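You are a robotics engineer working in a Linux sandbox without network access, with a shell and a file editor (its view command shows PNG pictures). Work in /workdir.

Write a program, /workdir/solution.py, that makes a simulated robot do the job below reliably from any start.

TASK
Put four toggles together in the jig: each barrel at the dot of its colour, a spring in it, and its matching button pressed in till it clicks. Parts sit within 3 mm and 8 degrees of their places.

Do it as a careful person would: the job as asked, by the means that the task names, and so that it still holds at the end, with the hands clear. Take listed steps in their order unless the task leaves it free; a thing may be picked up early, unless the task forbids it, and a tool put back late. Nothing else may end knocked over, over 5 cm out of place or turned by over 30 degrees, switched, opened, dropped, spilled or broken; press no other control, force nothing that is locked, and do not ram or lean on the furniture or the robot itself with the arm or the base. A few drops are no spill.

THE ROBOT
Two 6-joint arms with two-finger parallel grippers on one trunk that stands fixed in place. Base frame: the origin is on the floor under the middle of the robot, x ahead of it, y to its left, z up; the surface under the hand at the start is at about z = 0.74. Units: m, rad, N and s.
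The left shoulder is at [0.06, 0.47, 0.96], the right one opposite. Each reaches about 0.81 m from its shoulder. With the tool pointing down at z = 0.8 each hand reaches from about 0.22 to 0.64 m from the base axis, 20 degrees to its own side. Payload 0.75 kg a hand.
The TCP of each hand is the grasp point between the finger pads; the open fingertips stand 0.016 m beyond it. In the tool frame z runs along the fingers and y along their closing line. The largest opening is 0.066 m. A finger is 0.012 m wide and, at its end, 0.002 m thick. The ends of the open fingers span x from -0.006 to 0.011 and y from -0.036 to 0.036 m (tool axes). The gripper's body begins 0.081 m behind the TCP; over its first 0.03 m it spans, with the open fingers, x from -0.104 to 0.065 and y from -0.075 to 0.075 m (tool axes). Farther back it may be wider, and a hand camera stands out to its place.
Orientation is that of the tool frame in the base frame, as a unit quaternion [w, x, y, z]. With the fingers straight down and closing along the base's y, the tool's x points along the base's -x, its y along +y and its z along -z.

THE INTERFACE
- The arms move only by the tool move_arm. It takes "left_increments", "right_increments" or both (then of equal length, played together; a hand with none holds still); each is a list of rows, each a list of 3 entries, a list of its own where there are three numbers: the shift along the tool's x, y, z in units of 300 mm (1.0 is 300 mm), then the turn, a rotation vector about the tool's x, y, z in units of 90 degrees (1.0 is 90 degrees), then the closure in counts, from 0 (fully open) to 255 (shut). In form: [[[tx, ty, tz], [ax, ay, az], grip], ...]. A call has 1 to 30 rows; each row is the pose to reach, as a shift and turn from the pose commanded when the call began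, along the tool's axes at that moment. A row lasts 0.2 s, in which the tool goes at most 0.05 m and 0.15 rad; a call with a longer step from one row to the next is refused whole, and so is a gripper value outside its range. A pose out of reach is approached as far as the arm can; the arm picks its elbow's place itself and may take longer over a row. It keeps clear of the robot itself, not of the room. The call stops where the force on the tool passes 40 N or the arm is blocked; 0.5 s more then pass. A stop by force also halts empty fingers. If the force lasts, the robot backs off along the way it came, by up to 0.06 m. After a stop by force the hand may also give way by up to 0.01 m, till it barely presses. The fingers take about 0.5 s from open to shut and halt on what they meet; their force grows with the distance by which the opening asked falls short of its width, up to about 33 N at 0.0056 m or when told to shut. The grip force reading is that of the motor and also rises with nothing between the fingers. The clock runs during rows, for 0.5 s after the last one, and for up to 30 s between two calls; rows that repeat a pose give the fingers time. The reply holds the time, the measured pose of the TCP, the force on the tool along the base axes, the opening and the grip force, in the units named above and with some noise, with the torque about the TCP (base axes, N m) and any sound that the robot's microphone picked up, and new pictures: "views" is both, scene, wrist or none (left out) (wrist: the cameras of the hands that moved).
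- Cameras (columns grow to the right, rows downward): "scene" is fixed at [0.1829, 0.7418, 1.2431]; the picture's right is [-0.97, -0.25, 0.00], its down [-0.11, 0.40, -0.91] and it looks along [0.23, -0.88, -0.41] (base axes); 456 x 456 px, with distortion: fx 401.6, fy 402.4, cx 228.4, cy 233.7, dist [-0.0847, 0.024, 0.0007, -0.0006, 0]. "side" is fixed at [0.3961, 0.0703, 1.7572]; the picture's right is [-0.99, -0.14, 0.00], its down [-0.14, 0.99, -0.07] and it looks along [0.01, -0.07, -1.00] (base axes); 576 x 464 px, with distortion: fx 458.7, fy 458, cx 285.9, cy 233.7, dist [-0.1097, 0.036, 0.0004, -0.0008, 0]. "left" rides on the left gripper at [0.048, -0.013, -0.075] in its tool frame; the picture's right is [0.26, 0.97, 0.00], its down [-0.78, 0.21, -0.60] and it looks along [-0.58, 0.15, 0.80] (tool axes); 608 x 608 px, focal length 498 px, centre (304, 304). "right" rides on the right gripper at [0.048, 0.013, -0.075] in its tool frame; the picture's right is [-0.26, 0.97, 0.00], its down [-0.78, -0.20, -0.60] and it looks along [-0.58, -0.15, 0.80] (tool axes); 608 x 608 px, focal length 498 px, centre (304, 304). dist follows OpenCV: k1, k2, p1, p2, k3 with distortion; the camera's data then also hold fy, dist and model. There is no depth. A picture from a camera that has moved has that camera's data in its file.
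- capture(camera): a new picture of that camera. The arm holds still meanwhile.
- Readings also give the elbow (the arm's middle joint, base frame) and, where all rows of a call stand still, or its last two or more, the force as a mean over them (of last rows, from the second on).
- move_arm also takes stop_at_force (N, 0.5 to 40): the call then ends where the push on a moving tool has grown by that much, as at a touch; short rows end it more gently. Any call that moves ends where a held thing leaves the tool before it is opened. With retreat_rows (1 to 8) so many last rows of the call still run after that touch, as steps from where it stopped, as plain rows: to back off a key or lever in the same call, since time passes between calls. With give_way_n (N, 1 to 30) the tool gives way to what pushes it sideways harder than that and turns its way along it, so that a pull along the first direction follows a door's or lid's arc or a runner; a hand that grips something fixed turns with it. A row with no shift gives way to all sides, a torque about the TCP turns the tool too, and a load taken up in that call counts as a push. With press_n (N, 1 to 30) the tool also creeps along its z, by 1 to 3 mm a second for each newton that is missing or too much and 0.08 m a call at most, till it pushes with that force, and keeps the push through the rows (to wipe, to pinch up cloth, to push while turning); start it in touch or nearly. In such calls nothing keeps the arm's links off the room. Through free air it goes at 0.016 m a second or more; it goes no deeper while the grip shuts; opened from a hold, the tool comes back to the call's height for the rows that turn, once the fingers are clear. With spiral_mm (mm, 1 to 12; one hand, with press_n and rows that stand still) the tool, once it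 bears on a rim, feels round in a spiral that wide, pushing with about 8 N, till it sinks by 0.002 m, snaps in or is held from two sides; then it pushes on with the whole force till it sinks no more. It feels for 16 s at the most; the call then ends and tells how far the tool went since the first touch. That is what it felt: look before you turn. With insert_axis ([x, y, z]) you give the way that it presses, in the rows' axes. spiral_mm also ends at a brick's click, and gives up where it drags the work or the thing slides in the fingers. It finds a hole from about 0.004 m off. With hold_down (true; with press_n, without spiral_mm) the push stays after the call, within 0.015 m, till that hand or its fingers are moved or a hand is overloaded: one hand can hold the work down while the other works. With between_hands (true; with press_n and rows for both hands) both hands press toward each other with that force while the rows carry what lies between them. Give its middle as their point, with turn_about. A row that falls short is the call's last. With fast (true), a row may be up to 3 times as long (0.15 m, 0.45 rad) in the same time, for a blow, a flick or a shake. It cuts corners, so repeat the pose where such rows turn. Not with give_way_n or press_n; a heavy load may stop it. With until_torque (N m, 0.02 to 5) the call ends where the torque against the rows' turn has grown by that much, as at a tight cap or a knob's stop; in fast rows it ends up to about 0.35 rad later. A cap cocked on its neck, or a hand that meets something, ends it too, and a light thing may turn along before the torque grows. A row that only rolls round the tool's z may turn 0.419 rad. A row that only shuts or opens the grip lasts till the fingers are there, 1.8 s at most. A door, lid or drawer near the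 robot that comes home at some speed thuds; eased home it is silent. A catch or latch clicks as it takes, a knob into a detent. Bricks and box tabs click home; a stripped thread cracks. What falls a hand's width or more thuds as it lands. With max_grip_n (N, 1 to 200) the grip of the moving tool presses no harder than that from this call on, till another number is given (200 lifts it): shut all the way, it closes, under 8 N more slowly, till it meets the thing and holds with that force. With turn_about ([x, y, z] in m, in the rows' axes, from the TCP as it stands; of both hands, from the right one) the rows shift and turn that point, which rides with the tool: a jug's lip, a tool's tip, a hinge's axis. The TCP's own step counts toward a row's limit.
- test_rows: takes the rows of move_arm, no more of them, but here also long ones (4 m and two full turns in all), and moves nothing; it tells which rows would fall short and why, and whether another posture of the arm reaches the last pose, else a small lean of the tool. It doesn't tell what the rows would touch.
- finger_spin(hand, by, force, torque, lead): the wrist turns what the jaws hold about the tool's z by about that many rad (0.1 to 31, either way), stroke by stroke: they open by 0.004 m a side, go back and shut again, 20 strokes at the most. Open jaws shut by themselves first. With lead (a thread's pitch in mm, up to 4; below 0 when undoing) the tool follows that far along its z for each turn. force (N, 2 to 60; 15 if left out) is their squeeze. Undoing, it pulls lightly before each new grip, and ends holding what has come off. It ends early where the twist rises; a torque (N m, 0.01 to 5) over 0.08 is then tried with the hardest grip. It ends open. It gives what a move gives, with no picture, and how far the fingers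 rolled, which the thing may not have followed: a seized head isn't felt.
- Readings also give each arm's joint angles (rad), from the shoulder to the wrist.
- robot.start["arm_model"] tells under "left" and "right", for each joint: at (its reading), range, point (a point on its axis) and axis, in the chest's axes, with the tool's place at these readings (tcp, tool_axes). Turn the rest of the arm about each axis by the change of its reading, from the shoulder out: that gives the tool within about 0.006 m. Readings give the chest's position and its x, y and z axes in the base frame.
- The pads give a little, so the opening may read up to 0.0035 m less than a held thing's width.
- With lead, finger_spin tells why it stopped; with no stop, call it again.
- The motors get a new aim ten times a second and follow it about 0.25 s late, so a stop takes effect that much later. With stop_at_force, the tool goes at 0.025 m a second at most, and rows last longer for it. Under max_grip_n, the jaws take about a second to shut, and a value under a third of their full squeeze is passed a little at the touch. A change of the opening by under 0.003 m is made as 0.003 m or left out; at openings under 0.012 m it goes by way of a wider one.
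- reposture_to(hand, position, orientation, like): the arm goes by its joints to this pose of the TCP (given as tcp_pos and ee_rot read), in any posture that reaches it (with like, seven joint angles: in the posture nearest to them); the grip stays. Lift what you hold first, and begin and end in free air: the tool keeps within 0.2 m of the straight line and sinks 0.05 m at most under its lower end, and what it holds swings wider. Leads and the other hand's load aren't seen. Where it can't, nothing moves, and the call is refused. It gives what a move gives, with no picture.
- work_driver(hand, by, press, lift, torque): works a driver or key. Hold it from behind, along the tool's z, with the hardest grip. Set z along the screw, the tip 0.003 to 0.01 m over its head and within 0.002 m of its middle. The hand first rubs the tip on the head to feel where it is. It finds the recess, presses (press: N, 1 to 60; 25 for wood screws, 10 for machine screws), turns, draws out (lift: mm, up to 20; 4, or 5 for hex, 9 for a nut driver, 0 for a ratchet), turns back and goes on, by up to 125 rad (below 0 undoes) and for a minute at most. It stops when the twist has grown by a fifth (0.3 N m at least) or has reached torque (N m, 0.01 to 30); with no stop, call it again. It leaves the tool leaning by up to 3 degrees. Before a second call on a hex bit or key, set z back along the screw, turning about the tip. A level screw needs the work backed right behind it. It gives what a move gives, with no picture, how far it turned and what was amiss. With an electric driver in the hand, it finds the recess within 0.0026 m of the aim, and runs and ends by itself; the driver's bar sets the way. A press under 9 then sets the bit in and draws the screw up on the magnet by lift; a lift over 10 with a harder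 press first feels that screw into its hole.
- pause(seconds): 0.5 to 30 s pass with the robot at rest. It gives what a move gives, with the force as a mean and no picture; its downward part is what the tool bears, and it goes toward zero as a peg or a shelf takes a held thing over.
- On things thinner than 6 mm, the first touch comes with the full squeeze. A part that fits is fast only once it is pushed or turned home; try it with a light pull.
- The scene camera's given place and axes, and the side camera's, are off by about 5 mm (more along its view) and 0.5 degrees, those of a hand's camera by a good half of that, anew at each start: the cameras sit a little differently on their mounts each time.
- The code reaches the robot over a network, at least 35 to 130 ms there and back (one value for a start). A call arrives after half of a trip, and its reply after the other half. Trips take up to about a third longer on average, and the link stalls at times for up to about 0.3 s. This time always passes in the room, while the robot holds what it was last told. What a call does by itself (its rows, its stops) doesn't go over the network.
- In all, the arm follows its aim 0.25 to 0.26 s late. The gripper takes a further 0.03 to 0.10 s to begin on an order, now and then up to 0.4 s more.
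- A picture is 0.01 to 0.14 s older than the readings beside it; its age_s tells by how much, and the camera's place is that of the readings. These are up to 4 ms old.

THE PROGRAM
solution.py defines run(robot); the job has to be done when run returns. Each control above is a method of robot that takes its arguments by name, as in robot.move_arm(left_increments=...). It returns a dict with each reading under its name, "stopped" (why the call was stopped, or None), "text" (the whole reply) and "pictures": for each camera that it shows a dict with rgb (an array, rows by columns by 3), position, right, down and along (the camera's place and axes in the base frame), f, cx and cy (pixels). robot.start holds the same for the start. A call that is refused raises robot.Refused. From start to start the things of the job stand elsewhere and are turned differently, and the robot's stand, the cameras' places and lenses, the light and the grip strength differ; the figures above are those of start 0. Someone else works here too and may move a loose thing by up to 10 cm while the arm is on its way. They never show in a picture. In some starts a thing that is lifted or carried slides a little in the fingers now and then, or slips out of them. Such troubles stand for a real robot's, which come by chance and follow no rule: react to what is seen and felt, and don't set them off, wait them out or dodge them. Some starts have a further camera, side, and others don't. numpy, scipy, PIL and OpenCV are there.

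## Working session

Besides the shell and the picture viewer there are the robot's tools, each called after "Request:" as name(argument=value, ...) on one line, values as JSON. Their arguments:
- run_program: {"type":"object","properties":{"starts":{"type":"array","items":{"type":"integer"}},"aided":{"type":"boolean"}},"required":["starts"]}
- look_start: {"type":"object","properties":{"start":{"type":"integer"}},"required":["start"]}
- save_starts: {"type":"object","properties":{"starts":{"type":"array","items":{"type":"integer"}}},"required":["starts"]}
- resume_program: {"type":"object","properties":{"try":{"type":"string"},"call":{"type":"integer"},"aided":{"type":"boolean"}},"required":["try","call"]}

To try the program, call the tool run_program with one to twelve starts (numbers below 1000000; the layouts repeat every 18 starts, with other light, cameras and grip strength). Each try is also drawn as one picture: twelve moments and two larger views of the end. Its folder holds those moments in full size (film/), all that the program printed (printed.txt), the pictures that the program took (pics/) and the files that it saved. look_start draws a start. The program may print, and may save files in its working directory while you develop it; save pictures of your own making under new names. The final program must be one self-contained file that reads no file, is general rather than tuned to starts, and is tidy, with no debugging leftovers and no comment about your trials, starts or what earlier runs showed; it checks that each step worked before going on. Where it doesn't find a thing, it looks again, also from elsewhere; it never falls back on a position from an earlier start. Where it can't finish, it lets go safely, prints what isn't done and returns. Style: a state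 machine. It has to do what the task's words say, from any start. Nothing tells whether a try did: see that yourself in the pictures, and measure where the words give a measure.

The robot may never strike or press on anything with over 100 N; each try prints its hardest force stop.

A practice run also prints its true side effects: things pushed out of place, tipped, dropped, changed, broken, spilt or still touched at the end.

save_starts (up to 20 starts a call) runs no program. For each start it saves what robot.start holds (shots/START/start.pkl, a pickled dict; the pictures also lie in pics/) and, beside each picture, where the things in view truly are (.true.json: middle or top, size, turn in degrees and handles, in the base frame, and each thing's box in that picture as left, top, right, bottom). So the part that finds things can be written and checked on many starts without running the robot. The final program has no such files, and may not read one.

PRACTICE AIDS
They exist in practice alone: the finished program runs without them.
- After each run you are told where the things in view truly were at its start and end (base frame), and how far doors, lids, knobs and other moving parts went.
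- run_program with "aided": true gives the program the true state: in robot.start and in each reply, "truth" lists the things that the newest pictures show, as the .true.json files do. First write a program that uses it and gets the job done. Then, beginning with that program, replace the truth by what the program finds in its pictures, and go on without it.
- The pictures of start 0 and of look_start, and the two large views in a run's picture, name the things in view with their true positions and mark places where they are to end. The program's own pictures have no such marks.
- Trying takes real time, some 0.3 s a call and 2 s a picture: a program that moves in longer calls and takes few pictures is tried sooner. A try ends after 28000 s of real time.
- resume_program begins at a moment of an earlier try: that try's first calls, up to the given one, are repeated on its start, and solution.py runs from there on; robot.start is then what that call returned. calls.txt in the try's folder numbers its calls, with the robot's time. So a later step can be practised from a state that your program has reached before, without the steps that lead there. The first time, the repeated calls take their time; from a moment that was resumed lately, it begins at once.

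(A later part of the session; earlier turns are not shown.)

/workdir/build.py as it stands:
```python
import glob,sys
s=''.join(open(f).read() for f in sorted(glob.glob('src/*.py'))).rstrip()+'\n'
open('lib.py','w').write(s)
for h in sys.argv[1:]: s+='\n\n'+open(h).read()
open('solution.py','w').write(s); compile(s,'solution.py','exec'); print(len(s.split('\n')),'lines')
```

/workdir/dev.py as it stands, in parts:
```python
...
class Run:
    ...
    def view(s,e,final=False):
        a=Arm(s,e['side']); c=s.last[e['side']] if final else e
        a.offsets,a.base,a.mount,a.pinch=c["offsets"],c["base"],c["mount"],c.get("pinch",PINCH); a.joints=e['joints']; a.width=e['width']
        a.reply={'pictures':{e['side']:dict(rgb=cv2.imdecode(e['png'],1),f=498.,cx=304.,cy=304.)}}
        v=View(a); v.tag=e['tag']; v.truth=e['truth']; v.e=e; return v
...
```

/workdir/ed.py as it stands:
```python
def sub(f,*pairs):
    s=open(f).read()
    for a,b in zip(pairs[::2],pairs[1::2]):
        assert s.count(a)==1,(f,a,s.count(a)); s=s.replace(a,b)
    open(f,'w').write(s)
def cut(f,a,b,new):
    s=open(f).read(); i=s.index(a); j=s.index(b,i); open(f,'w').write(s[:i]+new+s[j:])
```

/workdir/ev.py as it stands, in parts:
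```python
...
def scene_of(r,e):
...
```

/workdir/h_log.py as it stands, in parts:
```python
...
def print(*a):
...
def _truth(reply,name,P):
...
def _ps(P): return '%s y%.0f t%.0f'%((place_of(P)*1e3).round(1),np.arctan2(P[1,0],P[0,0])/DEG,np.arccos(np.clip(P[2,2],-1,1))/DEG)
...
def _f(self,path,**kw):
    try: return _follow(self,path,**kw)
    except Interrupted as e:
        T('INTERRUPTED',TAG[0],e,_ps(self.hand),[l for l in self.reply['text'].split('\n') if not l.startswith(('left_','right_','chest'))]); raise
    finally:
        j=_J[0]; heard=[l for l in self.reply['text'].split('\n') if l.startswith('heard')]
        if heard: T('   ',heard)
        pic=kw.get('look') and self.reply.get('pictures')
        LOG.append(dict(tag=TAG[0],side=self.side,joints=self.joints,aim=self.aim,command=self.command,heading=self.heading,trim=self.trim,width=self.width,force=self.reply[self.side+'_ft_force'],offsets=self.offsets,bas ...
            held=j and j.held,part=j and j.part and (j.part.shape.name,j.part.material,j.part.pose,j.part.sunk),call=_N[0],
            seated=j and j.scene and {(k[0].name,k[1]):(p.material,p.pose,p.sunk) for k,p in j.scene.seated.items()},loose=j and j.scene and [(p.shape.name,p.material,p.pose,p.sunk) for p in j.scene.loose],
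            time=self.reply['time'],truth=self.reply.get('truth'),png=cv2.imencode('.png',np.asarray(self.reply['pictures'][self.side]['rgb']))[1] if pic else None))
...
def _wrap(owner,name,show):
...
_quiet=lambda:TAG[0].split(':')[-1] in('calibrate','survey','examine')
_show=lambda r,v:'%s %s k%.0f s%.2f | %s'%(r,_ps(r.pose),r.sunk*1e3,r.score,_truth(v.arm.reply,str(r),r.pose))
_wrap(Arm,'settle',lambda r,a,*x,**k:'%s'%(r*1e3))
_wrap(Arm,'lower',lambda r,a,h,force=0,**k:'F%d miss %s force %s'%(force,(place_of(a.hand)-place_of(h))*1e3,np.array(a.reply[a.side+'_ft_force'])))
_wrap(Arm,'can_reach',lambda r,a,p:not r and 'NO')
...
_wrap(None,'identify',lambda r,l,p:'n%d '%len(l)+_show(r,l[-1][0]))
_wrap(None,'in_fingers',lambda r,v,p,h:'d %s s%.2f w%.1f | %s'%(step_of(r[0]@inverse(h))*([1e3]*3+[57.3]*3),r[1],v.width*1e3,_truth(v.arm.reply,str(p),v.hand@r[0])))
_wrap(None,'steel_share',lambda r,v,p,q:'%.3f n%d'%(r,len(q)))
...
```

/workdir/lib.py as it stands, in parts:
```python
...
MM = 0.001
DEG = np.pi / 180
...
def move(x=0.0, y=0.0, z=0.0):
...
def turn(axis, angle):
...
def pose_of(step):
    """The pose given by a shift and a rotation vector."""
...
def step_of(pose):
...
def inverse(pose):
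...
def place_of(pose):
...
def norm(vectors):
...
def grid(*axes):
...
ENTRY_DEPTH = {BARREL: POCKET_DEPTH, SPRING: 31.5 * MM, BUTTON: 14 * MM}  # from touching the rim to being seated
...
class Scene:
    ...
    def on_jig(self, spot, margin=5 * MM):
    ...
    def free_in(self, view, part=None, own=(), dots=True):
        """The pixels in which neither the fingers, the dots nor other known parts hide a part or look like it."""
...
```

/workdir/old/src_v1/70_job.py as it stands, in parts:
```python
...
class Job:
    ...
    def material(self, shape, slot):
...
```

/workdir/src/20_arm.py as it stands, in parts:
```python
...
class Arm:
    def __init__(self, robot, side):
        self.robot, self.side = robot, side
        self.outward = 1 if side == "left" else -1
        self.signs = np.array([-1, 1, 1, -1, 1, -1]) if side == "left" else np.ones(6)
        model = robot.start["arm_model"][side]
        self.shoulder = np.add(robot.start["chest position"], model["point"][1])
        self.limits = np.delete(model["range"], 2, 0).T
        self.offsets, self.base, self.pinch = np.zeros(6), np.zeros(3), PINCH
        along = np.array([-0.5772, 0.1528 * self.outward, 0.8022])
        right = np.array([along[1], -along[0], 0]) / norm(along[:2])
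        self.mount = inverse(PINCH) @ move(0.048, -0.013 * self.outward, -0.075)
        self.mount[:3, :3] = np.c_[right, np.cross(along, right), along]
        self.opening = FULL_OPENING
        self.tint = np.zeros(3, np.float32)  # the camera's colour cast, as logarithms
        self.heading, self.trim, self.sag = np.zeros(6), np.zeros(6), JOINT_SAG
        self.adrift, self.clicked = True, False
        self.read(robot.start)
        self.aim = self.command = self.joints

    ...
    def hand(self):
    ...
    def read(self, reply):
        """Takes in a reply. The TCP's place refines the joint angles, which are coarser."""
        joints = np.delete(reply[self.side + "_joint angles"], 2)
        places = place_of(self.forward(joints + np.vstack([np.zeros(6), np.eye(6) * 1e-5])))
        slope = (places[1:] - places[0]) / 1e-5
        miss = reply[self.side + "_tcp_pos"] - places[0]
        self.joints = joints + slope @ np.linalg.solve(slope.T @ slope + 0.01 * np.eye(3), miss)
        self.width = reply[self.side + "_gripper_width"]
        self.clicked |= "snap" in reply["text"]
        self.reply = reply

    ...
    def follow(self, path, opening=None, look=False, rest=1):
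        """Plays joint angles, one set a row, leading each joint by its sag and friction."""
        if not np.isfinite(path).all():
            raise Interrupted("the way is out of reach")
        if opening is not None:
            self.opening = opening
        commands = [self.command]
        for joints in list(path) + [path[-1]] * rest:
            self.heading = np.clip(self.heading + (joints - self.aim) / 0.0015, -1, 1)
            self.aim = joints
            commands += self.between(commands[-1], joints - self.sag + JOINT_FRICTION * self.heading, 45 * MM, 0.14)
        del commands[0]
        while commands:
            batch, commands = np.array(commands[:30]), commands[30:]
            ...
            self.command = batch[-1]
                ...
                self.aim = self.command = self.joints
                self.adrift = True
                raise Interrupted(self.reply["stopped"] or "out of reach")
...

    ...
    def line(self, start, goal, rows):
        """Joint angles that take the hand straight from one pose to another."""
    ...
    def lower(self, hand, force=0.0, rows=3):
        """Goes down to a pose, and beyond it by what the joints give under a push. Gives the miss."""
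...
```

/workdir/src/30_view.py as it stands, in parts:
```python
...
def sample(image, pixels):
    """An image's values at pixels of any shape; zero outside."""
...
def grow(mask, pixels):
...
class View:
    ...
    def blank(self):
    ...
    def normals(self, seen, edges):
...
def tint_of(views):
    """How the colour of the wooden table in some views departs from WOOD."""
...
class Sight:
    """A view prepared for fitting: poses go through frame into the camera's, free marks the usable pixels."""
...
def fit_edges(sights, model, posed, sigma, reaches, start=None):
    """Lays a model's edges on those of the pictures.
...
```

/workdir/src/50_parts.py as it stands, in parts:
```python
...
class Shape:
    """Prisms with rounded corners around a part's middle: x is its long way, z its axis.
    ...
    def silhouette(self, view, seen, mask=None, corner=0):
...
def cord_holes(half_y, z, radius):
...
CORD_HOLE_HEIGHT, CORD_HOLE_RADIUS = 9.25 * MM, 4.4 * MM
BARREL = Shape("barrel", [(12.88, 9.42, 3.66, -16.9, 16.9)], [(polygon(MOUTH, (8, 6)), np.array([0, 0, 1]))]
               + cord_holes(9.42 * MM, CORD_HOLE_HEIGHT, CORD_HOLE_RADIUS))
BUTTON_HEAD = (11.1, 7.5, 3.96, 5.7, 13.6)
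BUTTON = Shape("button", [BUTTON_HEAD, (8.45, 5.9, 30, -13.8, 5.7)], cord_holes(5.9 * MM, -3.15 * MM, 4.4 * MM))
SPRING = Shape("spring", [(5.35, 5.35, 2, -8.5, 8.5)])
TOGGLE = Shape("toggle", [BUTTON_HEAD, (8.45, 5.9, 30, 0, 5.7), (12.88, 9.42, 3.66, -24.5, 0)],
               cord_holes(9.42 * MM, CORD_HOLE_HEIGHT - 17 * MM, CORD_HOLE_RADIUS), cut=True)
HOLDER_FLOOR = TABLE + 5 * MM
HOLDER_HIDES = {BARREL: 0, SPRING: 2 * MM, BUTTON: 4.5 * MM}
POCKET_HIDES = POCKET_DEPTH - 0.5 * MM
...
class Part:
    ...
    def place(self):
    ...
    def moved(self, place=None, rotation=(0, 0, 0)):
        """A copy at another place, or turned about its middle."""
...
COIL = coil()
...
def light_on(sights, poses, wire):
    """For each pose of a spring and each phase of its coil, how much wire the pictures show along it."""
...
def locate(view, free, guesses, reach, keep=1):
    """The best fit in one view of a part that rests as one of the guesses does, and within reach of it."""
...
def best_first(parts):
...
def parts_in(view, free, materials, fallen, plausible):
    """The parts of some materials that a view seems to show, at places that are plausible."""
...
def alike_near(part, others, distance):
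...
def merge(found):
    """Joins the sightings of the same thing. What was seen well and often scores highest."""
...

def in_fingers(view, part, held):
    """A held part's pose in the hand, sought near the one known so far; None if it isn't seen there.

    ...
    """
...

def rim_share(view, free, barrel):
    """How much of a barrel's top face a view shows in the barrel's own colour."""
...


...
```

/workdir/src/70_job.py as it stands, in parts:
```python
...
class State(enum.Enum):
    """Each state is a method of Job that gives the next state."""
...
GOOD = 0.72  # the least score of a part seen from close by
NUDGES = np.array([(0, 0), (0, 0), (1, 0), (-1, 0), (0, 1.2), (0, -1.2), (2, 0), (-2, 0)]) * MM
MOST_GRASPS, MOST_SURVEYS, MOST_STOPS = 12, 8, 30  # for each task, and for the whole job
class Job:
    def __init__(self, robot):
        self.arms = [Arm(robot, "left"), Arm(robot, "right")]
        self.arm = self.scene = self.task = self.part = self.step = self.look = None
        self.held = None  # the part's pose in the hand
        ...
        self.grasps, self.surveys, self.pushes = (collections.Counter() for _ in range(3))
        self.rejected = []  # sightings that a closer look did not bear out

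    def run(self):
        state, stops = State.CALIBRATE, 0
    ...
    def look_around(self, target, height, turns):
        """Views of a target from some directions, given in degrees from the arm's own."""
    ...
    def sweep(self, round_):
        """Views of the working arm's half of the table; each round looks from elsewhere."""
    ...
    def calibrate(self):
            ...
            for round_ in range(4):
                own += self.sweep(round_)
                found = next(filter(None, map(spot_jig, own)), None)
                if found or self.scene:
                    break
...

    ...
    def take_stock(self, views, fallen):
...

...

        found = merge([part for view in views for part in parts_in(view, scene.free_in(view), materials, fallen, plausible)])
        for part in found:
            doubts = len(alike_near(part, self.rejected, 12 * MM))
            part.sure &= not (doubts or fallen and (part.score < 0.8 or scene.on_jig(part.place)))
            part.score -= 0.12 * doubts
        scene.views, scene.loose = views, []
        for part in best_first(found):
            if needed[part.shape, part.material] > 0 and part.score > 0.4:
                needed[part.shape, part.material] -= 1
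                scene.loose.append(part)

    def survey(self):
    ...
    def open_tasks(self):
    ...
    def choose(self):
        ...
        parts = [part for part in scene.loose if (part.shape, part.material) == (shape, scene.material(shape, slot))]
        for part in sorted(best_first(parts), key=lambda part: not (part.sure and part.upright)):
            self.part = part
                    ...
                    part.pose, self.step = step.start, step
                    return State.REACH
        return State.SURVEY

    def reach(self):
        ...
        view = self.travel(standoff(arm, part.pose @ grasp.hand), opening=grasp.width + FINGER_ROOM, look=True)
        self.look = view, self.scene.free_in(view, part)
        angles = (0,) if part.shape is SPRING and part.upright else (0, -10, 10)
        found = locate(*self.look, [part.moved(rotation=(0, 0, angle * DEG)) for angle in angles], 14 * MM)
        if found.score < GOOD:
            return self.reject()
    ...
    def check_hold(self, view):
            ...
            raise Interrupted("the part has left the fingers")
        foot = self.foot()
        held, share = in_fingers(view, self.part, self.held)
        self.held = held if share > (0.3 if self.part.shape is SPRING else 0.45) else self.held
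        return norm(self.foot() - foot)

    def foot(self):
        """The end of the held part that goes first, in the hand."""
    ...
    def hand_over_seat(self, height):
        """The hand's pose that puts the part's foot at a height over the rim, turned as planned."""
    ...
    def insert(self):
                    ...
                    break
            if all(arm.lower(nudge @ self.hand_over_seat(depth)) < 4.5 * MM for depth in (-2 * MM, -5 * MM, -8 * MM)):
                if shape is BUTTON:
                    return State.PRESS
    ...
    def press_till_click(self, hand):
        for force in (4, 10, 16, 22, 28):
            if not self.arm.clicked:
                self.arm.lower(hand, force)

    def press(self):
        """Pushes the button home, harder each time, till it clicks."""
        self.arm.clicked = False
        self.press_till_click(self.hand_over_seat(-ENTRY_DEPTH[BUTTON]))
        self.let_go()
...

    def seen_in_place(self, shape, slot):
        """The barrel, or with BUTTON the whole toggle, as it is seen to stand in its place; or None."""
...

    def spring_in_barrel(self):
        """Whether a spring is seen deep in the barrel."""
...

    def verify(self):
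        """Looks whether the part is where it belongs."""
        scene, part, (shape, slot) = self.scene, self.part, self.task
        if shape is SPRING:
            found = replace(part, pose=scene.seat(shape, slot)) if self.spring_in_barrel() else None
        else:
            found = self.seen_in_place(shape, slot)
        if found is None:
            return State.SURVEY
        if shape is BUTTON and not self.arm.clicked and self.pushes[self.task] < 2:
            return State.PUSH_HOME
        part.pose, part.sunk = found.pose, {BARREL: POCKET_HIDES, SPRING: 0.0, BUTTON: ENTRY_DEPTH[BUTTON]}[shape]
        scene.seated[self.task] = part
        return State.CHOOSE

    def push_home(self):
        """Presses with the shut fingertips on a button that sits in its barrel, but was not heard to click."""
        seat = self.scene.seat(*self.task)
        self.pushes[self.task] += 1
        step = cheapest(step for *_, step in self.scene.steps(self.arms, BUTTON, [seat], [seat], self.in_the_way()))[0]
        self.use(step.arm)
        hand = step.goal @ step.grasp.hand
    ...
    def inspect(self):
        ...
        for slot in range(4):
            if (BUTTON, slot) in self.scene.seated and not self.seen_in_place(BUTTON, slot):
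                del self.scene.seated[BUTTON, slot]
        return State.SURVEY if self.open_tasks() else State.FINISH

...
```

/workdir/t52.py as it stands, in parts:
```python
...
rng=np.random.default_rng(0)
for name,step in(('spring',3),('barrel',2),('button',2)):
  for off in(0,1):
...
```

View /workdir/pics/a.png

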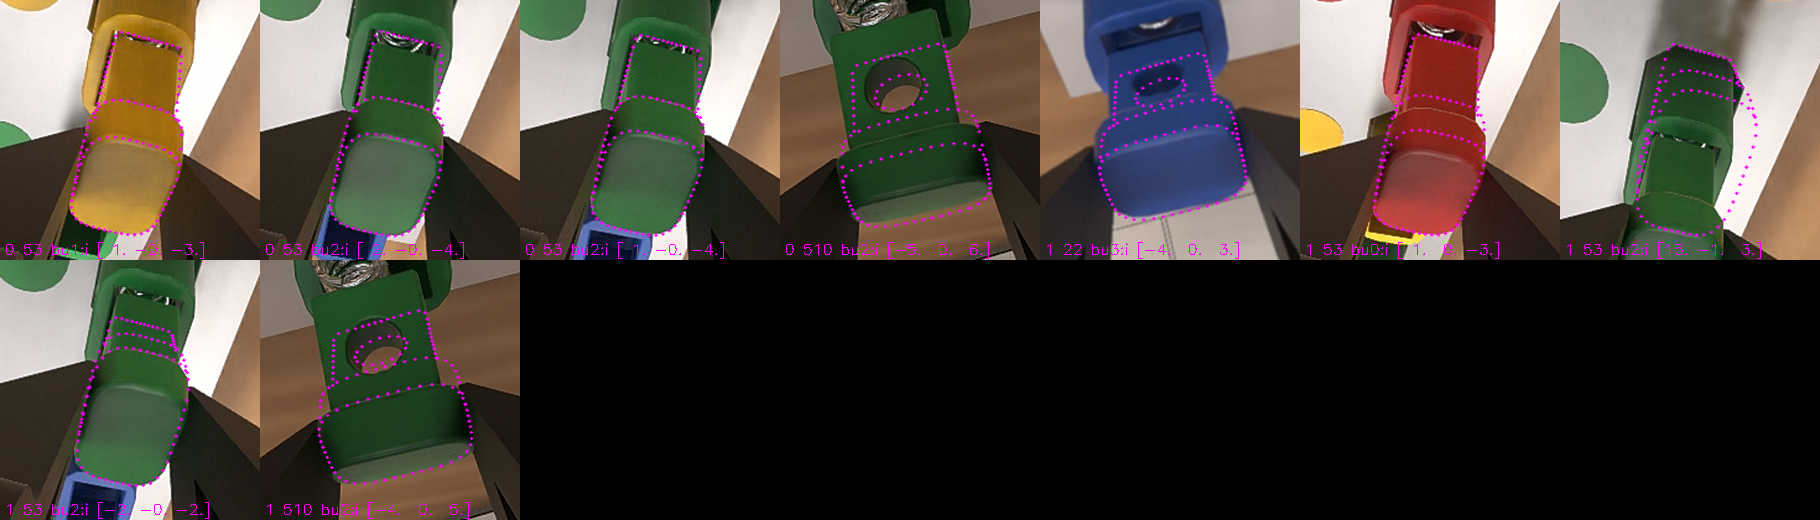

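```bash
cd /workdir && python3 - <<'E'
from ed import *
cut('src/50_parts.py','def in_fingers(','def rim_share(','''def contrast_on(sight, poses, shape):
    """For each of some poses that differ little, how well the picture's contrast follows a shape's edges."""
    view, seen = sight.view, sight.frame @ poses
    edges = shape.edges(seen[len(seen) // 2])
    pixels, across = view.pixels(seen, edges[:, :3]), 1.5 * view.normals(seen[len(seen) // 2], edges)[1]
    one, other = sample(view.smooth, pixels + across), sample(view.smooth, pixels - across)
    return np.minimum(norm((one - other) / (one + other + 2)), 0.12).mean(1)


def in_fingers(view, part, held):
    """A held part's pose in the hand, sought near the one known so far; None if it isn't seen there.

    Between the pads it can slide any way, and swing about their closing line.
    """
    sight, shape = Sight(view, inverse(view.arm.mount), view.blank() + 1), part.shape
    away = (place_of(held) - place_of(view.arm.mount)) * [1, 0, 1]
    away /= norm(away)
    ways = np.c_[np.cross([0, 1, 0], away), away] * MM

    def slid(slides):
        """Poses for slides across and along the line of sight (mm), each with a swing (degrees)."""
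        return move(*ways @ slides[:, :2].T) @ turn("y", slides[:, 2] * DEG) @ held

    def doubt(slides):
        return np.minimum(norm(slides[:, :2]), 3) + 0.3 * np.minimum(np.abs(slides[:, 2]), 8)

    swings = range(-24, 25, 4)
    slides = grid(swings, np.arange(-7, 7.1, 0.5), np.arange(-7.5, 7.6, 1.5))[:, [1, 2, 0]]
    if shape is SPRING:
        merits = light_on([sight], slid(slides), COIL[::2]).max(1) - 0.002 * doubt(slides)
        slides = (slides[np.argsort(-merits)[:6], None] + grid(*np.outer([0.25, 0.6, 2], (-1, 0, 1)))).reshape(-1, 3)
        merits = light_on([sight], slid(slides), COIL).max(1) - 0.002 * doubt(slides)
        return slid(slides)[merits.argmax()] if merits.max() > 0.055 else None
    merits = np.hstack([contrast_on(sight, poses, shape) for poses in np.split(slid(slides), len(swings))])
    guess = slid(slides)[np.argmax(merits - 0.001 * doubt(slides))]
    pose, share, _ = fit_edges([sight], shape.edges, lambda x: pose_of(x) @ guess,
                               [MM, 0.5 * MM, MM, DEG, 3 * DEG, DEG], (4, 3, 2))
    return pose if share > 0.45 else None


''')
E
python3 build.py h_log.py; sed -i "s/(('spring',3),('barrel',2),('button',2))/(('barrel',2),('button',1))/" t52.py; timeout 300 python3 t52.py; timeout 250 python3 t53.py
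```

```text
1795 lines
barrel 0 59 none 0 side [-1.1 -0.2  0.3  0.9  1.2] ax [-1.3 -0.9  0.   0.6  1.4] tilt [-1. -1.  0.  0.  1.] 0.08s
barrel 1 58 none 0 side [-1.1 -0.8  0.3  1.2  1.8] ax [-1.6 -1.  -0.1  1.2  8.1] tilt [-1. -1.  0.  2. 10.] 0.08s
button 0 104 none 0 side [-1.  -0.4  0.3  1.2  2.2] ax [-1.  -0.7  0.   1.2  2. ] tilt [-3. -2.  0.  2.  3.] 0.08s
button 1 103 none 0 side [-2.9 -0.5  0.3  1.2  2.2] ax [-1.  -0.7  0.   1.3  4.2] tilt [-3. -2.  0.  2.  8.] 0.11s
3 [ 0.8197  1.4824  1.7712  3.188  19.9688]
```

View /workdir/pics/a.png

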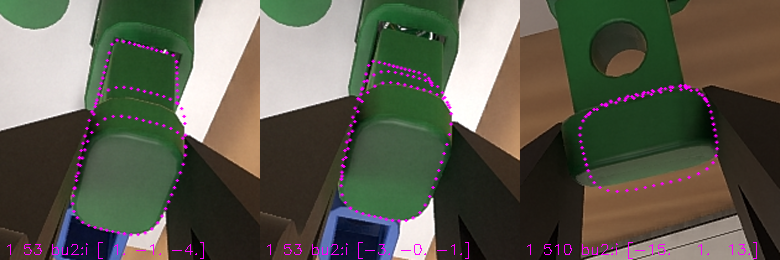

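```bash
cd /workdir && python3 - <<'E'
from ed import *
sub('src/20_arm.py','self.adrift, self.clicked = True, False','self.adrift = True','''        self.clicked |= "snap" in reply["text"]
''','')
cut('src/50_parts.py','TOGGLE = Shape(','HOLDER_FLOOR =','''TOGGLES = [Shape("toggle", [np.add(BUTTON_HEAD, [0, 0, 0, lift, lift]), (8.45, 5.9, 30, 0, 5.7 + lift),
                            (12.88, 9.42, 3.66, -24.5, 0)],
                 cord_holes(9.42 * MM, CORD_HOLE_HEIGHT - 17 * MM, CORD_HOLE_RADIUS), cut=True)
           for lift in (0, 3, 6, 9)]  # a barrel with its button, clicked home or still standing high
''')
J='src/70_job.py'
sub(J,'''NUDGES = ''','''MOST_LAG = {BARREL: 4.5 * MM, SPRING: 3.2 * MM, BUTTON: 4.5 * MM}  # a hand that stays higher has met the rim
NUDGES = ''',
'self.arm = self.scene = self.task = self.part = self.step = self.look = None','self.arm = self.scene = self.task = self.part = self.step = None',
'''did not bear out
''','''did not bear out
        self.clicked = set()  # the slots whose buttons were heard to click
''',
'''                own += self.sweep(round_)
''','''                own += self.sweep(round_)
                arm.tint = tint_of(own)
''',
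'''        found = merge([part for view in views for part in parts_in(view, scene.free_in(view), materials, fallen, plausible)])
        for part in found:
            doubts = len(alike_near(part, self.rejected, 12 * MM))
            part.sure &= not (doubts or fallen and (part.score < 0.8 or scene.on_jig(part.place)))
            part.score -= 0.12 * doubts
        scene.views, scene.loose = views, []
        for part in best_first(found):
''','''        found = merge([part for view in views
                       for part in parts_in(view, scene.free_in(view), materials, fallen, plausible)])
        for part in found:
            doubts = len(alike_near(part, self.rejected, 12 * MM))
            part.sure &= not (doubts or fallen and (part.score < 0.8 or scene.on_jig(part.place)))
            part.score -= 0.12 * doubts
        unseen = [replace(part, score=min(part.score, 0.8)) for part in scene.loose
                  if part.sure and not alike_near(part, found + self.rejected, 18 * MM)]
        scene.views, scene.loose = views, []
        for part in best_first(found + unseen):
''',
'''key=lambda part: not (part.sure and part.upright)):''','''key=lambda part: part is not self.part):''',
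'''                    return State.REACH
        return State.SURVEY
''','''                    return State.REACH
        return State.SURVEY if parts else State.VERIFY
''',
'''        self.look = view, self.scene.free_in(view, part)
''','',
'''        found = locate(*self.look, [part.moved(rotation=(0, 0, angle * DEG)) for angle in angles], 14 * MM)
''','''        guesses = [part.moved(rotation=(0, 0, angle * DEG)) for angle in angles]
        found = locate(view, self.scene.free_in(view, part), guesses, 14 * MM)
''',
'''            look = view, self.scene.free_in(view, part)
            found = locate(*look, [part], 6 * MM)
''','''            found = locate(view, self.scene.free_in(view, part), [part], 6 * MM)
''',
'''        foot = self.foot()
        held, share = in_fingers(view, self.part, self.held)
        self.held = held if share > (0.3 if self.part.shape is SPRING else 0.45) else self.held
''','''        foot, held = self.foot(), in_fingers(view, self.part, self.held)
        self.held = self.held if held is None else held
''',
'''            if all(arm.lower(nudge @ self.hand_over_seat(depth)) < 4.5 * MM for depth in (-2 * MM, -5 * MM, -8 * MM)):
''','''            misses = (arm.lower(nudge @ self.hand_over_seat(-depth * MM)) for depth in (2, 5, 8))
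            if all(miss[2] < MOST_LAG[shape] and norm(miss) < 5.5 * MM for miss in misses):
''',
'''            if not self.arm.clicked:
                self.arm.lower(hand, force)
''','''            self.arm.lower(hand, force)
            if "snap" in self.arm.reply["text"]:
                self.clicked.add(self.task[1])
                break
''',
'''        self.arm.clicked = False
        self.press_till_click(self.hand_over''','''        self.press_till_click(self.hand_over''',
'''        self.arm.clicked = False
''','',
'''not self.seen_in_place(BUTTON, slot):
                del self.scene.seated[BUTTON, slot]
        return State.SURVEY if self.open_tasks() else State.FINISH''','''not self.is_home(self.look_at_slot(BUTTON, slot)):
                del self.scene.seated[BUTTON, slot]
                self.clicked.discard(slot)
        return State.CHOOSE if self.open_tasks() else State.FINISH''')
cut(J,'    def seen_in_place(','    def spring_in_barrel(','''    def look_at_slot(self, shape, slot):
        """The barrel, or with BUTTON the whole toggle, as it is best seen in its place. A covered rim counts against it."""
        scene, seat, colour = self.scene, self.scene.seat(shape, slot), self.scene.order[slot]
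        guesses = [Part(BARREL, colour, seat, POCKET_HIDES)] if shape is BARREL else [
            Part(toggle, colour, seat) for toggle in TOGGLES]
        own, fits = [part for (_, other), part in scene.seated.items() if other == slot], [guesses[0]]
        for view in self.look_around(place_of(seat), 55 * MM, np.array([45, 0, 70]) * self.arm.outward):
            free = scene.free_in(view, guesses[-1], own)
            found = locate(view, free, guesses, 4 * MM, keep=len(guesses))
            if norm(found.place - place_of(seat)) > 4 * MM or shape is BARREL and rim_share(view, free, found) < 0.9:
                found.score = min(found.score, GOOD)
            fits.append(found)
            if self.is_home(found):
                break
        return best_first(fits)[0]

    @staticmethod
    def is_home(found):
        return found.score > GOOD + 0.05 and found.shape in (BARREL, TOGGLES[0])

''')
cut(J,'    def verify(','    def push_home(','''    def verify(self):
        """Looks whether the part is where it belongs; if not, what has become of it and its barrel."""
        scene, (shape, slot) = self.scene, self.task
        part = Part(shape, scene.material(shape, slot), scene.seat(shape, slot))
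        found = self.look_at_slot(BUTTON if shape is BUTTON else BARREL, slot)
        if shape is BUTTON and found.score > GOOD and slot not in self.clicked and self.pushes[slot] < 2:
            return State.PUSH_HOME
        if self.is_home(found) and (shape is not SPRING or self.spring_in_barrel()):
            scene.seated[self.task] = {BARREL: found, SPRING: part,
                                       BUTTON: replace(part, pose=found.pose, sunk=ENTRY_DEPTH[BUTTON])}[shape]
            return State.CHOOSE
        barrel = self.look_at_slot(BARREL, slot) if shape is BUTTON else found
        if barrel.score < 0.45:
            scene.seated = {task: part for task, part in scene.seated.items() if task[1] != slot}
        elif shape is not BARREL and not self.is_home(barrel):
            self.part = replace(part, pose=move(z=BARREL.half[2] + 3 * MM) @ barrel.pose, sure=False)
            scene.loose.append(self.part)
            return State.EXAMINE
        return State.SURVEY

''')
sub(J,'self.pushes[self.task] += 1','self.pushes[self.task[1]] += 1')
sub('h_log.py',"""lambda r,a,h,force=0,**k:'F%d miss %s force %s'%(force,(place_of(a.hand)-place_of(h))*1e3,""","""lambda r,a,h,force=0,**k:'F%d miss %s force %s'%(force,r*1e3,""",
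"""lambda r,v,p,h:'d %s s%.2f w%.1f | %s'%(step_of(r[0]@inverse(h))*([1e3]*3+[57.3]*3),r[1],v.width*1e3,_truth(v.arm.reply,str(p),v.hand@r[0])))""",
"""lambda r,v,p,h:'NONE' if r is None else 'd %s s1 w%.1f | %s'%(step_of(r@inverse(h))*([1e3]*3+[57.3]*3),v.width*1e3,_truth(v.arm.reply,str(p),v.hand@r)))
_wrap(None,'rim_share',lambda r,*a:'%.2f'%r)""",
"mount=self.mount,pinch=self.pinch,","mount=self.mount,pinch=self.pinch,tint=self.tint,",
"_show=lambda r,v:'%s %s k%.0f s%.2f | %s'%(r,_ps(r.pose),r.sunk*1e3,","_show=lambda r,v:'%s %s k%.0f s%.2f | %s'%(r,_ps(r.pose),r.sunk*1e3+(r.shape.half[2]*1e3-13.6 if r.shape.name=='toggle' else 0),")
sub('dev.py',"a.joints=e['joints'];","a.tint=c.get('tint',a.tint); a.joints=e['joints'];")
E
python3 build.py h_log.py; cat > t54.py <<'E'
from ev import *
RS=[];
for name in sys.argv[1:]:
    r=Run(name); o=[]; B=[]
    for side in('left','right'):
        V=[r.view(e) for e in [e for e in r.log if e['side']==side and e['png'] is not None][:3]]; r.last[side]['tint']=tint_of(V); o.append(r.last[side]['tint'].round(2))
    for e in r.log:
        if e['png'] is None: continue
        t=e['tag']
        if t[:2]+t[3:] in('ba:verify','sp:verify','bu:carry'):
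            v=r.view(e); sc=scene_of(r,e); slot=int(t[2]); b=sc.seated.get((BARREL,slot)) or Part(BARREL,sc.order[slot],sc.seat(BARREL,slot),POCKET_HIDES)
            free=sc.free_in(v,b)
            if e['held'] is not None: free=free&(1-grow(BUTTON.silhouette(v,inverse(v.arm.mount)@e['held']),5))
            f=locate(v,free,[b],4*MM); RS.append((round(rim_share(v,free,f),2),round(f.score,2),name[2:3]+name[9:],t))
        if t[:2]+t[3:] in('bu:reach','bu:grasp'):
            v=r.view(e); sc=scene_of(r,e); p=[q for q in sc.loose if q.shape is BUTTON and q.material==e['part'][1]][0]; B.append((p.material[0],locate(v,sc.free_in(v,p),[p],10*MM).score))
    print(name,*o,' '.join('%s%.2f'%b for b in B),flush=True); del r; gc.collect()
print(len(RS),[(float(a),float(b),c,d) for a,b,c,d in sorted(RS)[:14]])
E
timeout 500 python3 t54.py 015_start{1,3,6,10} 012_start{0,5}
```

```text
1816 lines
015_start1 [-0.06  0.   -0.03] [ 0.05  0.   -0.11] r0.81 r0.80 y0.80 y0.80 g0.83 g0.77 b0.79 b0.77
015_start3 [-0.02  0.   -0.03] [-0.01  0.   -0.  ] r0.79 r0.77 r0.75 y0.77 y0.73 g0.76 g0.75 b0.75 b0.72
015_start6 [-0.04  0.   -0.  ] [-0.06  0.    0.01] r0.78 r0.75 y0.78 y0.78 g0.79 g0.75 b0.78 b0.74
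015_start10 [ 0.03  0.   -0.04] [ 0.    0.   -0.03] r0.77 r0.75 r0.85 r0.78 y0.76 y0.75 g0.75 g0.74
012_start0 [-0.07  0.    0.06] [-0.11  0.    0.07] r0.82 r0.71 r0.87 r0.82 y0.72 y0.73 y0.82 y0.85 g0.80 g0.73 b0.79 b0.72
012_start5 [-0.05  0.    0.07] [0.   0.   0.03] r0.76 r0.72 r0.86 r0.79 y0.74 y0.73 g0.80 g0.75 b0.77 b0.69
71 [(0.79, 0.64, '510', 'sp2:verify'), (0.83, 0.72, '510', 'bu2:carry'), (1.0, 0.86, '25', 'bu3:carry'), (1.0, 0.86, '51', 'ba3:verify'), (1.0, 0.86, '56', 'bu2:carry'), (1.0, 0.87, '20', 'bu1:carry'), (1.0, 0.87, '25', 'bu2:carry'), (1.0, 0.87, '25', 'sp0:verify'), (1.0, 0.87, '25', 'sp3:verify'), (1.0, 0.87, '51', 'sp0:verify'), (1.0, 0.87, '53', 'sp0:verify'), (1.0, 0.87, '56', 'bu3:carry'), (1.0, 0.88, '20', 'bu3:carry'), (1.0, 0.88, '25', 'ba0:verify')]
```

```bash
cd /workdir && ls && wc -l src/*.py && cat src/10_head.py src/20_arm.py
```

```text
build.py
colours.pkl
crops.pkl
dev.py
devlib.py
ed.py
ev.py
fingfit.py
h_log.py
h_survey.py
hd.py
held.pkl
jigfit.py
lib.py
mont.py
old
pics
runs
shapefit.py
sheet.py
shots
solution.py
springs.pkl
src
start0
t21.py
t22.py
t23.py
t24.py
t25.py
t26.py
t27.py
t28.py
t29.py
t30.py
t31.py
t32.py
t33.py
t34.py
t35.py
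t36.py
t37.py
t38.py
t39.py
t40.py
t41.py
t42.py
t43.py
t44.py
t45.py
t46.py
t47.py
t48.py
t49.py
t50.py
t51.py
t52.py
t53.py
t54.py
vis.py
   91 src/10_head.py
  187 src/20_arm.py
  228 src/30_view.py
  137 src/40_jig.py
  368 src/50_parts.py
  214 src/60_plan.py
  505 src/70_job.py
 1730 total
"""Puts four toggles together in the jig: barrels first, then springs, then buttons.

All places are kept in one frame that is tied to the jig. Each arm learns its joint offsets
by looking at the jig, and every grasp and insertion is measured by that arm's own camera.
"""
import collections
import contextlib
import enum
import functools
import itertools
from dataclasses import dataclass, replace

import cv2
import numpy as np
from scipy.optimize import least_squares
from scipy.spatial.transform import Rotation

MM = 0.001
DEG = np.pi / 180
TABLE = 0.74
COLOURS = ("red", "yellow", "green", "blue")


# ---------------------------------------------------------------- poses (4 x 4, also in stacks)

def move(x=0.0, y=0.0, z=0.0):
    x, y, z = np.broadcast_arrays(x, y, z)
    pose = np.tile(np.eye(4), x.shape + (1, 1))
    pose[..., :3, 3] = np.stack([x, y, z], -1)
    return pose


def turn(axis, angle):
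    i, j = {"x": (1, 2), "y": (2, 0), "z": (0, 1)}[axis]
    pose = np.tile(np.eye(4), np.shape(angle) + (1, 1))
    pose[..., i, i] = pose[..., j, j] = np.cos(angle)
    pose[..., j, i] = np.sin(angle)
    pose[..., i, j] = -np.sin(angle)
    return pose


def pose_of(step):
    """The pose given by a shift and a rotation vector."""
    pose = np.eye(4)
    pose[:3, :3] = cv2.Rodrigues(np.array(step[3:], float))[0]
    pose[:3, 3] = step[:3]
    return pose


def step_of(pose):
    return np.r_[pose[:3, 3], Rotation.from_matrix(pose[:3, :3]).as_rotvec()]


def inverse(pose):
    return np.linalg.inv(pose)


def carry(pose, points):
    return np.asarray(points) @ np.swapaxes(pose[..., :3, :3], -1, -2) + (
        pose[:3, 3] if pose.ndim == 2 else pose[..., None, :3, 3])


def place_of(pose):
    return pose[..., :3, 3]


def pointing(yaw, tilt):
    """A hand that points down, leaning by tilt so that its fingers reach out towards yaw."""
    return turn("z", yaw) @ turn("y", np.pi - np.asarray(tilt))


def norm(vectors):
    return np.linalg.norm(vectors, axis=-1)


def grid(*axes):
    return np.array(list(itertools.product(*axes)), float)


def robust_solve(errors, start, sigma, scale, rounds=3):
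    """Gauss-Newton with Cauchy weights on the errors and a normal prior around zero."""
    x = np.array(start, float)
    for _ in range(rounds):
        now = errors(x)
        slope = np.array([(errors(x + step) - now) / 1e-5 for step in np.eye(len(x)) * 1e-5]).T
        weight = 1 / (1 + (now / scale) ** 2)
        x -= np.linalg.solve(slope.T @ (slope * weight[:, None]) + np.diag(1 / sigma ** 2),
                             slope.T @ (weight * now) + x / sigma ** 2)
    return x


# ---------------------------------------------------------------- the arms

UPPER_ARM = np.array([0.0595, 0.3])
FOREARM = 0.3
WRIST_TO_TCP = 0.2
FULL_OPENING = 0.066
PINCH = move(3 * MM, 0, 14.5 * MM)  # the hand's frame: where the fingertips meet, from the TCP
JOINT_SAG = np.array([0, 25, -2, 0, 4, 0]) * 1e-3  # reading less command, apart from friction
JOINT_FRICTION = np.array([1.5, 15, 5, 3, 2, 3]) * 1e-3  # how far a moving joint trails its command
JOINT_STIFFNESS = np.array([300, 300, 250, 130, 130, 60])  # N m per rad
HAND_BODY = np.vstack([grid(np.linspace(-107, 62, 9), np.linspace(-75, 75, 8), [-95]),
                       grid([-107, 62], np.linspace(-75, 75, 8), [-126]),
                       grid([61], np.linspace(-36, 36, 5), [-77])]) * MM


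class Interrupted(Exception):
    """A move ended early: by force, by reach, or because the part left the fingers."""


class Arm:
    def __init__(self, robot, side):
        self.robot, self.side = robot, side
        self.outward = 1 if side == "left" else -1
        self.signs = np.array([-1, 1, 1, -1, 1, -1]) if side == "left" else np.ones(6)
        model = robot.start["arm_model"][side]
        self.shoulder = np.add(robot.start["chest position"], model["point"][1])
        self.limits = np.delete(model["range"], 2, 0).T
        self.offsets, self.base, self.pinch = np.zeros(6), np.zeros(3), PINCH
        along = np.array([-0.5772, 0.1528 * self.outward, 0.8022])
        right = np.array([along[1], -along[0], 0]) / norm(along[:2])
        self.mount = inverse(PINCH) @ move(0.048, -0.013 * self.outward, -0.075)
        self.mount[:3, :3] = np.c_[right, np.cross(along, right), along]
        self.opening = FULL_OPENING
        self.tint = np.zeros(3, np.float32)  # the camera's colour cast, as logarithms
        self.heading, self.trim, self.sag = np.zeros(6), np.zeros(6), JOINT_SAG
        self.adrift = True
        self.read(robot.start)
        self.aim = self.command = self.joints

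    def forward(self, joints):
        """The TCP as the robot reckons it."""
        q = np.moveaxis(np.asarray(joints) * self.signs, -1, 0)
        return (move(*self.shoulder) @ turn("z", q[0]) @ turn("y", q[1])
                @ move(UPPER_ARM[0], 0, UPPER_ARM[1]) @ turn("y", q[2]) @ move(z=FOREARM)
                @ turn("z", q[3]) @ turn("y", q[4]) @ turn("z", q[5]) @ move(z=WRIST_TO_TCP))

    def hand_at(self, joints):
        return move(*self.base) @ self.forward(joints + self.offsets) @ self.pinch

    def joints_for(self, hand):
        """The readings that put the hand at a pose; not a number where it is out of reach."""
        tcp = hand @ inverse(self.pinch)
        wrist = place_of(tcp) - tcp[..., :3, 2] * WRIST_TO_TCP - self.shoulder - self.base
        upper, crook = norm(UPPER_ARM), np.arctan2(*UPPER_ARM)
        cosine = (norm(wrist) ** 2 - upper ** 2 - FOREARM ** 2) / (2 * upper * FOREARM)
        bend = np.arccos(np.where(np.abs(cosine) < 1, cosine, np.nan))
        waist = np.arctan2(wrist[..., 1], wrist[..., 0])
        lean = (np.arctan2(norm(wrist[..., :2]), wrist[..., 2])
                - np.arctan2(FOREARM * np.sin(bend), upper + FOREARM * np.cos(bend)))
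        rest = turn("y", -lean - bend) @ turn("z", -waist) @ tcp
        joints = np.stack([waist, lean - crook, bend + crook,
                           np.arctan2(rest[..., 1, 2], rest[..., 0, 2]),
                           np.arccos(rest[..., 2, 2].clip(-1, 1)),
                           np.arctan2(rest[..., 2, 1], -rest[..., 2, 0])], -1)
        return joints * self.signs - self.offsets

    def strain(self, joints):
        """How awkward a posture is; infinite near a joint's stop, full stretch or a straight wrist."""
        elbow, wrist = joints[..., 2], joints[..., 4]
        fine = (((joints > self.limits[0] + 0.1) & (joints < self.limits[1] - 0.1)).all(-1)
                & (elbow > 0.5) & (wrist > 0.3))
        cost = 6 * np.maximum(0, 1.0 - elbow) ** 2 + 4 * np.maximum(0, 0.7 - wrist) ** 2
        return np.where(fine, cost + 0.05 * joints[..., 3] ** 2 + 0.05 * joints[..., 5] ** 2, np.inf)

    @property
    def hand(self):
        return self.hand_at(self.joints)

    def read(self, reply):
        """Takes in a reply. The TCP's place refines the joint angles, which are coarser."""
        joints = np.delete(reply[self.side + "_joint angles"], 2)
        places = place_of(self.forward(joints + np.vstack([np.zeros(6), np.eye(6) * 1e-5])))
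        slope = (places[1:] - places[0]) / 1e-5
        miss = reply[self.side + "_tcp_pos"] - places[0]
        self.joints = joints + slope @ np.linalg.solve(slope.T @ slope + 0.01 * np.eye(3), miss)
        self.width = reply[self.side + "_gripper_width"]
        self.reply = reply

    def rows(self, commands):
        steps = [step_of(pose) for pose in inverse(self.forward(self.command)) @ self.forward(commands)]
        grip = int(round(255 * (1 - self.opening / FULL_OPENING)))
        return [[(step[:3] / 0.3).tolist(), (step[3:] / (np.pi / 2)).tolist(), grip] for step in steps]

    def follow(self, path, opening=None, look=False, rest=1):
        """Plays joint angles, one set a row, leading each joint by its sag and friction."""
        if not np.isfinite(path).all():
            raise Interrupted("the way is out of reach")
        if opening is not None:
            self.opening = opening
        commands = [self.command]
        for joints in list(path) + [path[-1]] * rest:
            self.heading = np.clip(self.heading + (joints - self.aim) / 0.0015, -1, 1)
            self.aim = joints
            commands += self.between(commands[-1], joints - self.sag + JOINT_FRICTION * self.heading, 45 * MM, 0.14)
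        del commands[0]
        while commands:
            batch, commands = np.array(commands[:30]), commands[30:]
            options = {"views": "wrist"} if look and not commands else {}
            self.read(self.robot.move_arm(**{self.side + "_increments": self.rows(batch)}, **options))
            self.command = batch[-1]
            if self.reply["stopped"] or "out of reach" in self.reply["text"]:
                self.aim = self.command = self.joints
                self.adrift = True
                raise Interrupted(self.reply["stopped"] or "out of reach")
        return View(self) if look else None

    def stay(self, rows=1, **options):
        return self.follow([self.aim], rest=rows - 1, **options)

    def between(self, start, goal, stride=25 * MM, swing=0.09):
        """Evenly spaced joint angles after start, up to goal, so that no row shifts or turns the hand by more."""
        poses = self.forward(np.linspace(start, goal, 9))
        steps = np.array([step_of(pose) for pose in inverse(poses[:-1]) @ poses[1:]])
        count = np.ceil(8 * max(norm(steps[:, :3]).max() / stride, norm(steps[:, 3:]).max() / swing, 0.01))
        return list(np.linspace(start, goal, int(count) + 1)[1:])

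    def line(self, start, goal, rows):
        """Joint angles that take the hand straight from one pose to another."""
        step = step_of(inverse(start) @ goal)
        return list(self.joints_for(np.array([start @ pose_of(step * k / rows) for k in range(1, rows + 1)])))

    def settle(self, hand, tolerance, tries, point=(0, 0, 0), **options):
        """Comes down to a pose, again and again the same way, till a point in the hand is over its place.

        The joints stick and slip, so what they missed by is added to the next try.
        """
        run = self.joints_for(hand) - self.joints_for(move(z=7 * MM) @ hand)
        run = np.sign(run) * np.maximum(np.abs(run), 0.004)
        for attempt in range(0 if self.trim.any() else -1, tries):
            goal = self.joints_for(move(z=5 * MM if attempt < 0 else 0) @ hand)
            start = goal - run + self.trim
            self.follow(self.between(self.aim, start, 12 * MM) + list(start + np.outer([0, 0.4, 0.7, 0.9, 1], run)),
                        **options)
            miss = carry(self.hand, point) - carry(hand, point)
            if norm(miss[:2]) < tolerance and abs(miss[2]) < 1.5 * MM:
                break
            if attempt < tries - 1:
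                gain = max(0.4, 0.65 - 0.15 * attempt)
                self.trim = np.clip(self.trim + (goal - self.joints) * gain, -0.025, 0.025)
        return miss

    def lower(self, hand, force=0.0, rows=3):
        """Goes down to a pose, and beyond it by what the joints give under a push. Gives the miss."""
        goal = self.joints_for(hand)
        heights = self.hand_at(goal + np.vstack([np.zeros(6), np.eye(6) * 1e-5]))[:, 2, 3]
        give = -force * (heights[1:] - heights[0]) / 1e-5 / JOINT_STIFFNESS
        self.follow(list(np.linspace(self.aim, goal + self.trim + give, rows + 1)[1:]))
        return place_of(self.hand) - place_of(hand)

    def rise(self, height, **options):
        """Lifts the hand straight up from where it is, as far as it can reach."""
        here = self.hand
        path = [joints for joints in self.line(here, move(z=height) @ here, int(height / 0.005) + 1)
                if np.isfinite(joints).all()]
        return self.follow(self.between(self.aim, self.joints) + path, **options)

    def anchor(self):
        """Restates the commanded pose in full, as rows only give changes. Needs free air."""
        tcp = self.forward(self.command)
        x, y, z, w = Rotation.from_matrix(tcp[:3, :3]).as_quat().tolist()
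        self.read(self.robot.reposture_to(hand=self.side, position=place_of(tcp).tolist(), orientation=[w, x, y, z],
                                          like=np.insert(self.command, 2, 0).tolist()))
        self.adrift = False

    def can_reach(self, path):
        """Asks the robot whether it would get to all of these joint angles."""
        reply = self.robot.test_rows(**{self.side + "_increments": self.rows(np.array(path))})
        return "short" not in reply["text"]

    def facing(self, target, height, turned):
        """The hand's pose, turned as given and that high over a target, that shows it above the fingers."""
        ray = turned[..., :3, :3] @ self.mount[:3, :3] @ [0, -0.3, 1]
        lens = turned[..., :3, :3] @ place_of(self.mount)
        spot = target - lens + ray * ((height + lens[..., 2]) / ray[..., 2])[..., None]
        return move(*np.moveaxis(spot, -1, 0)) @ turned
```

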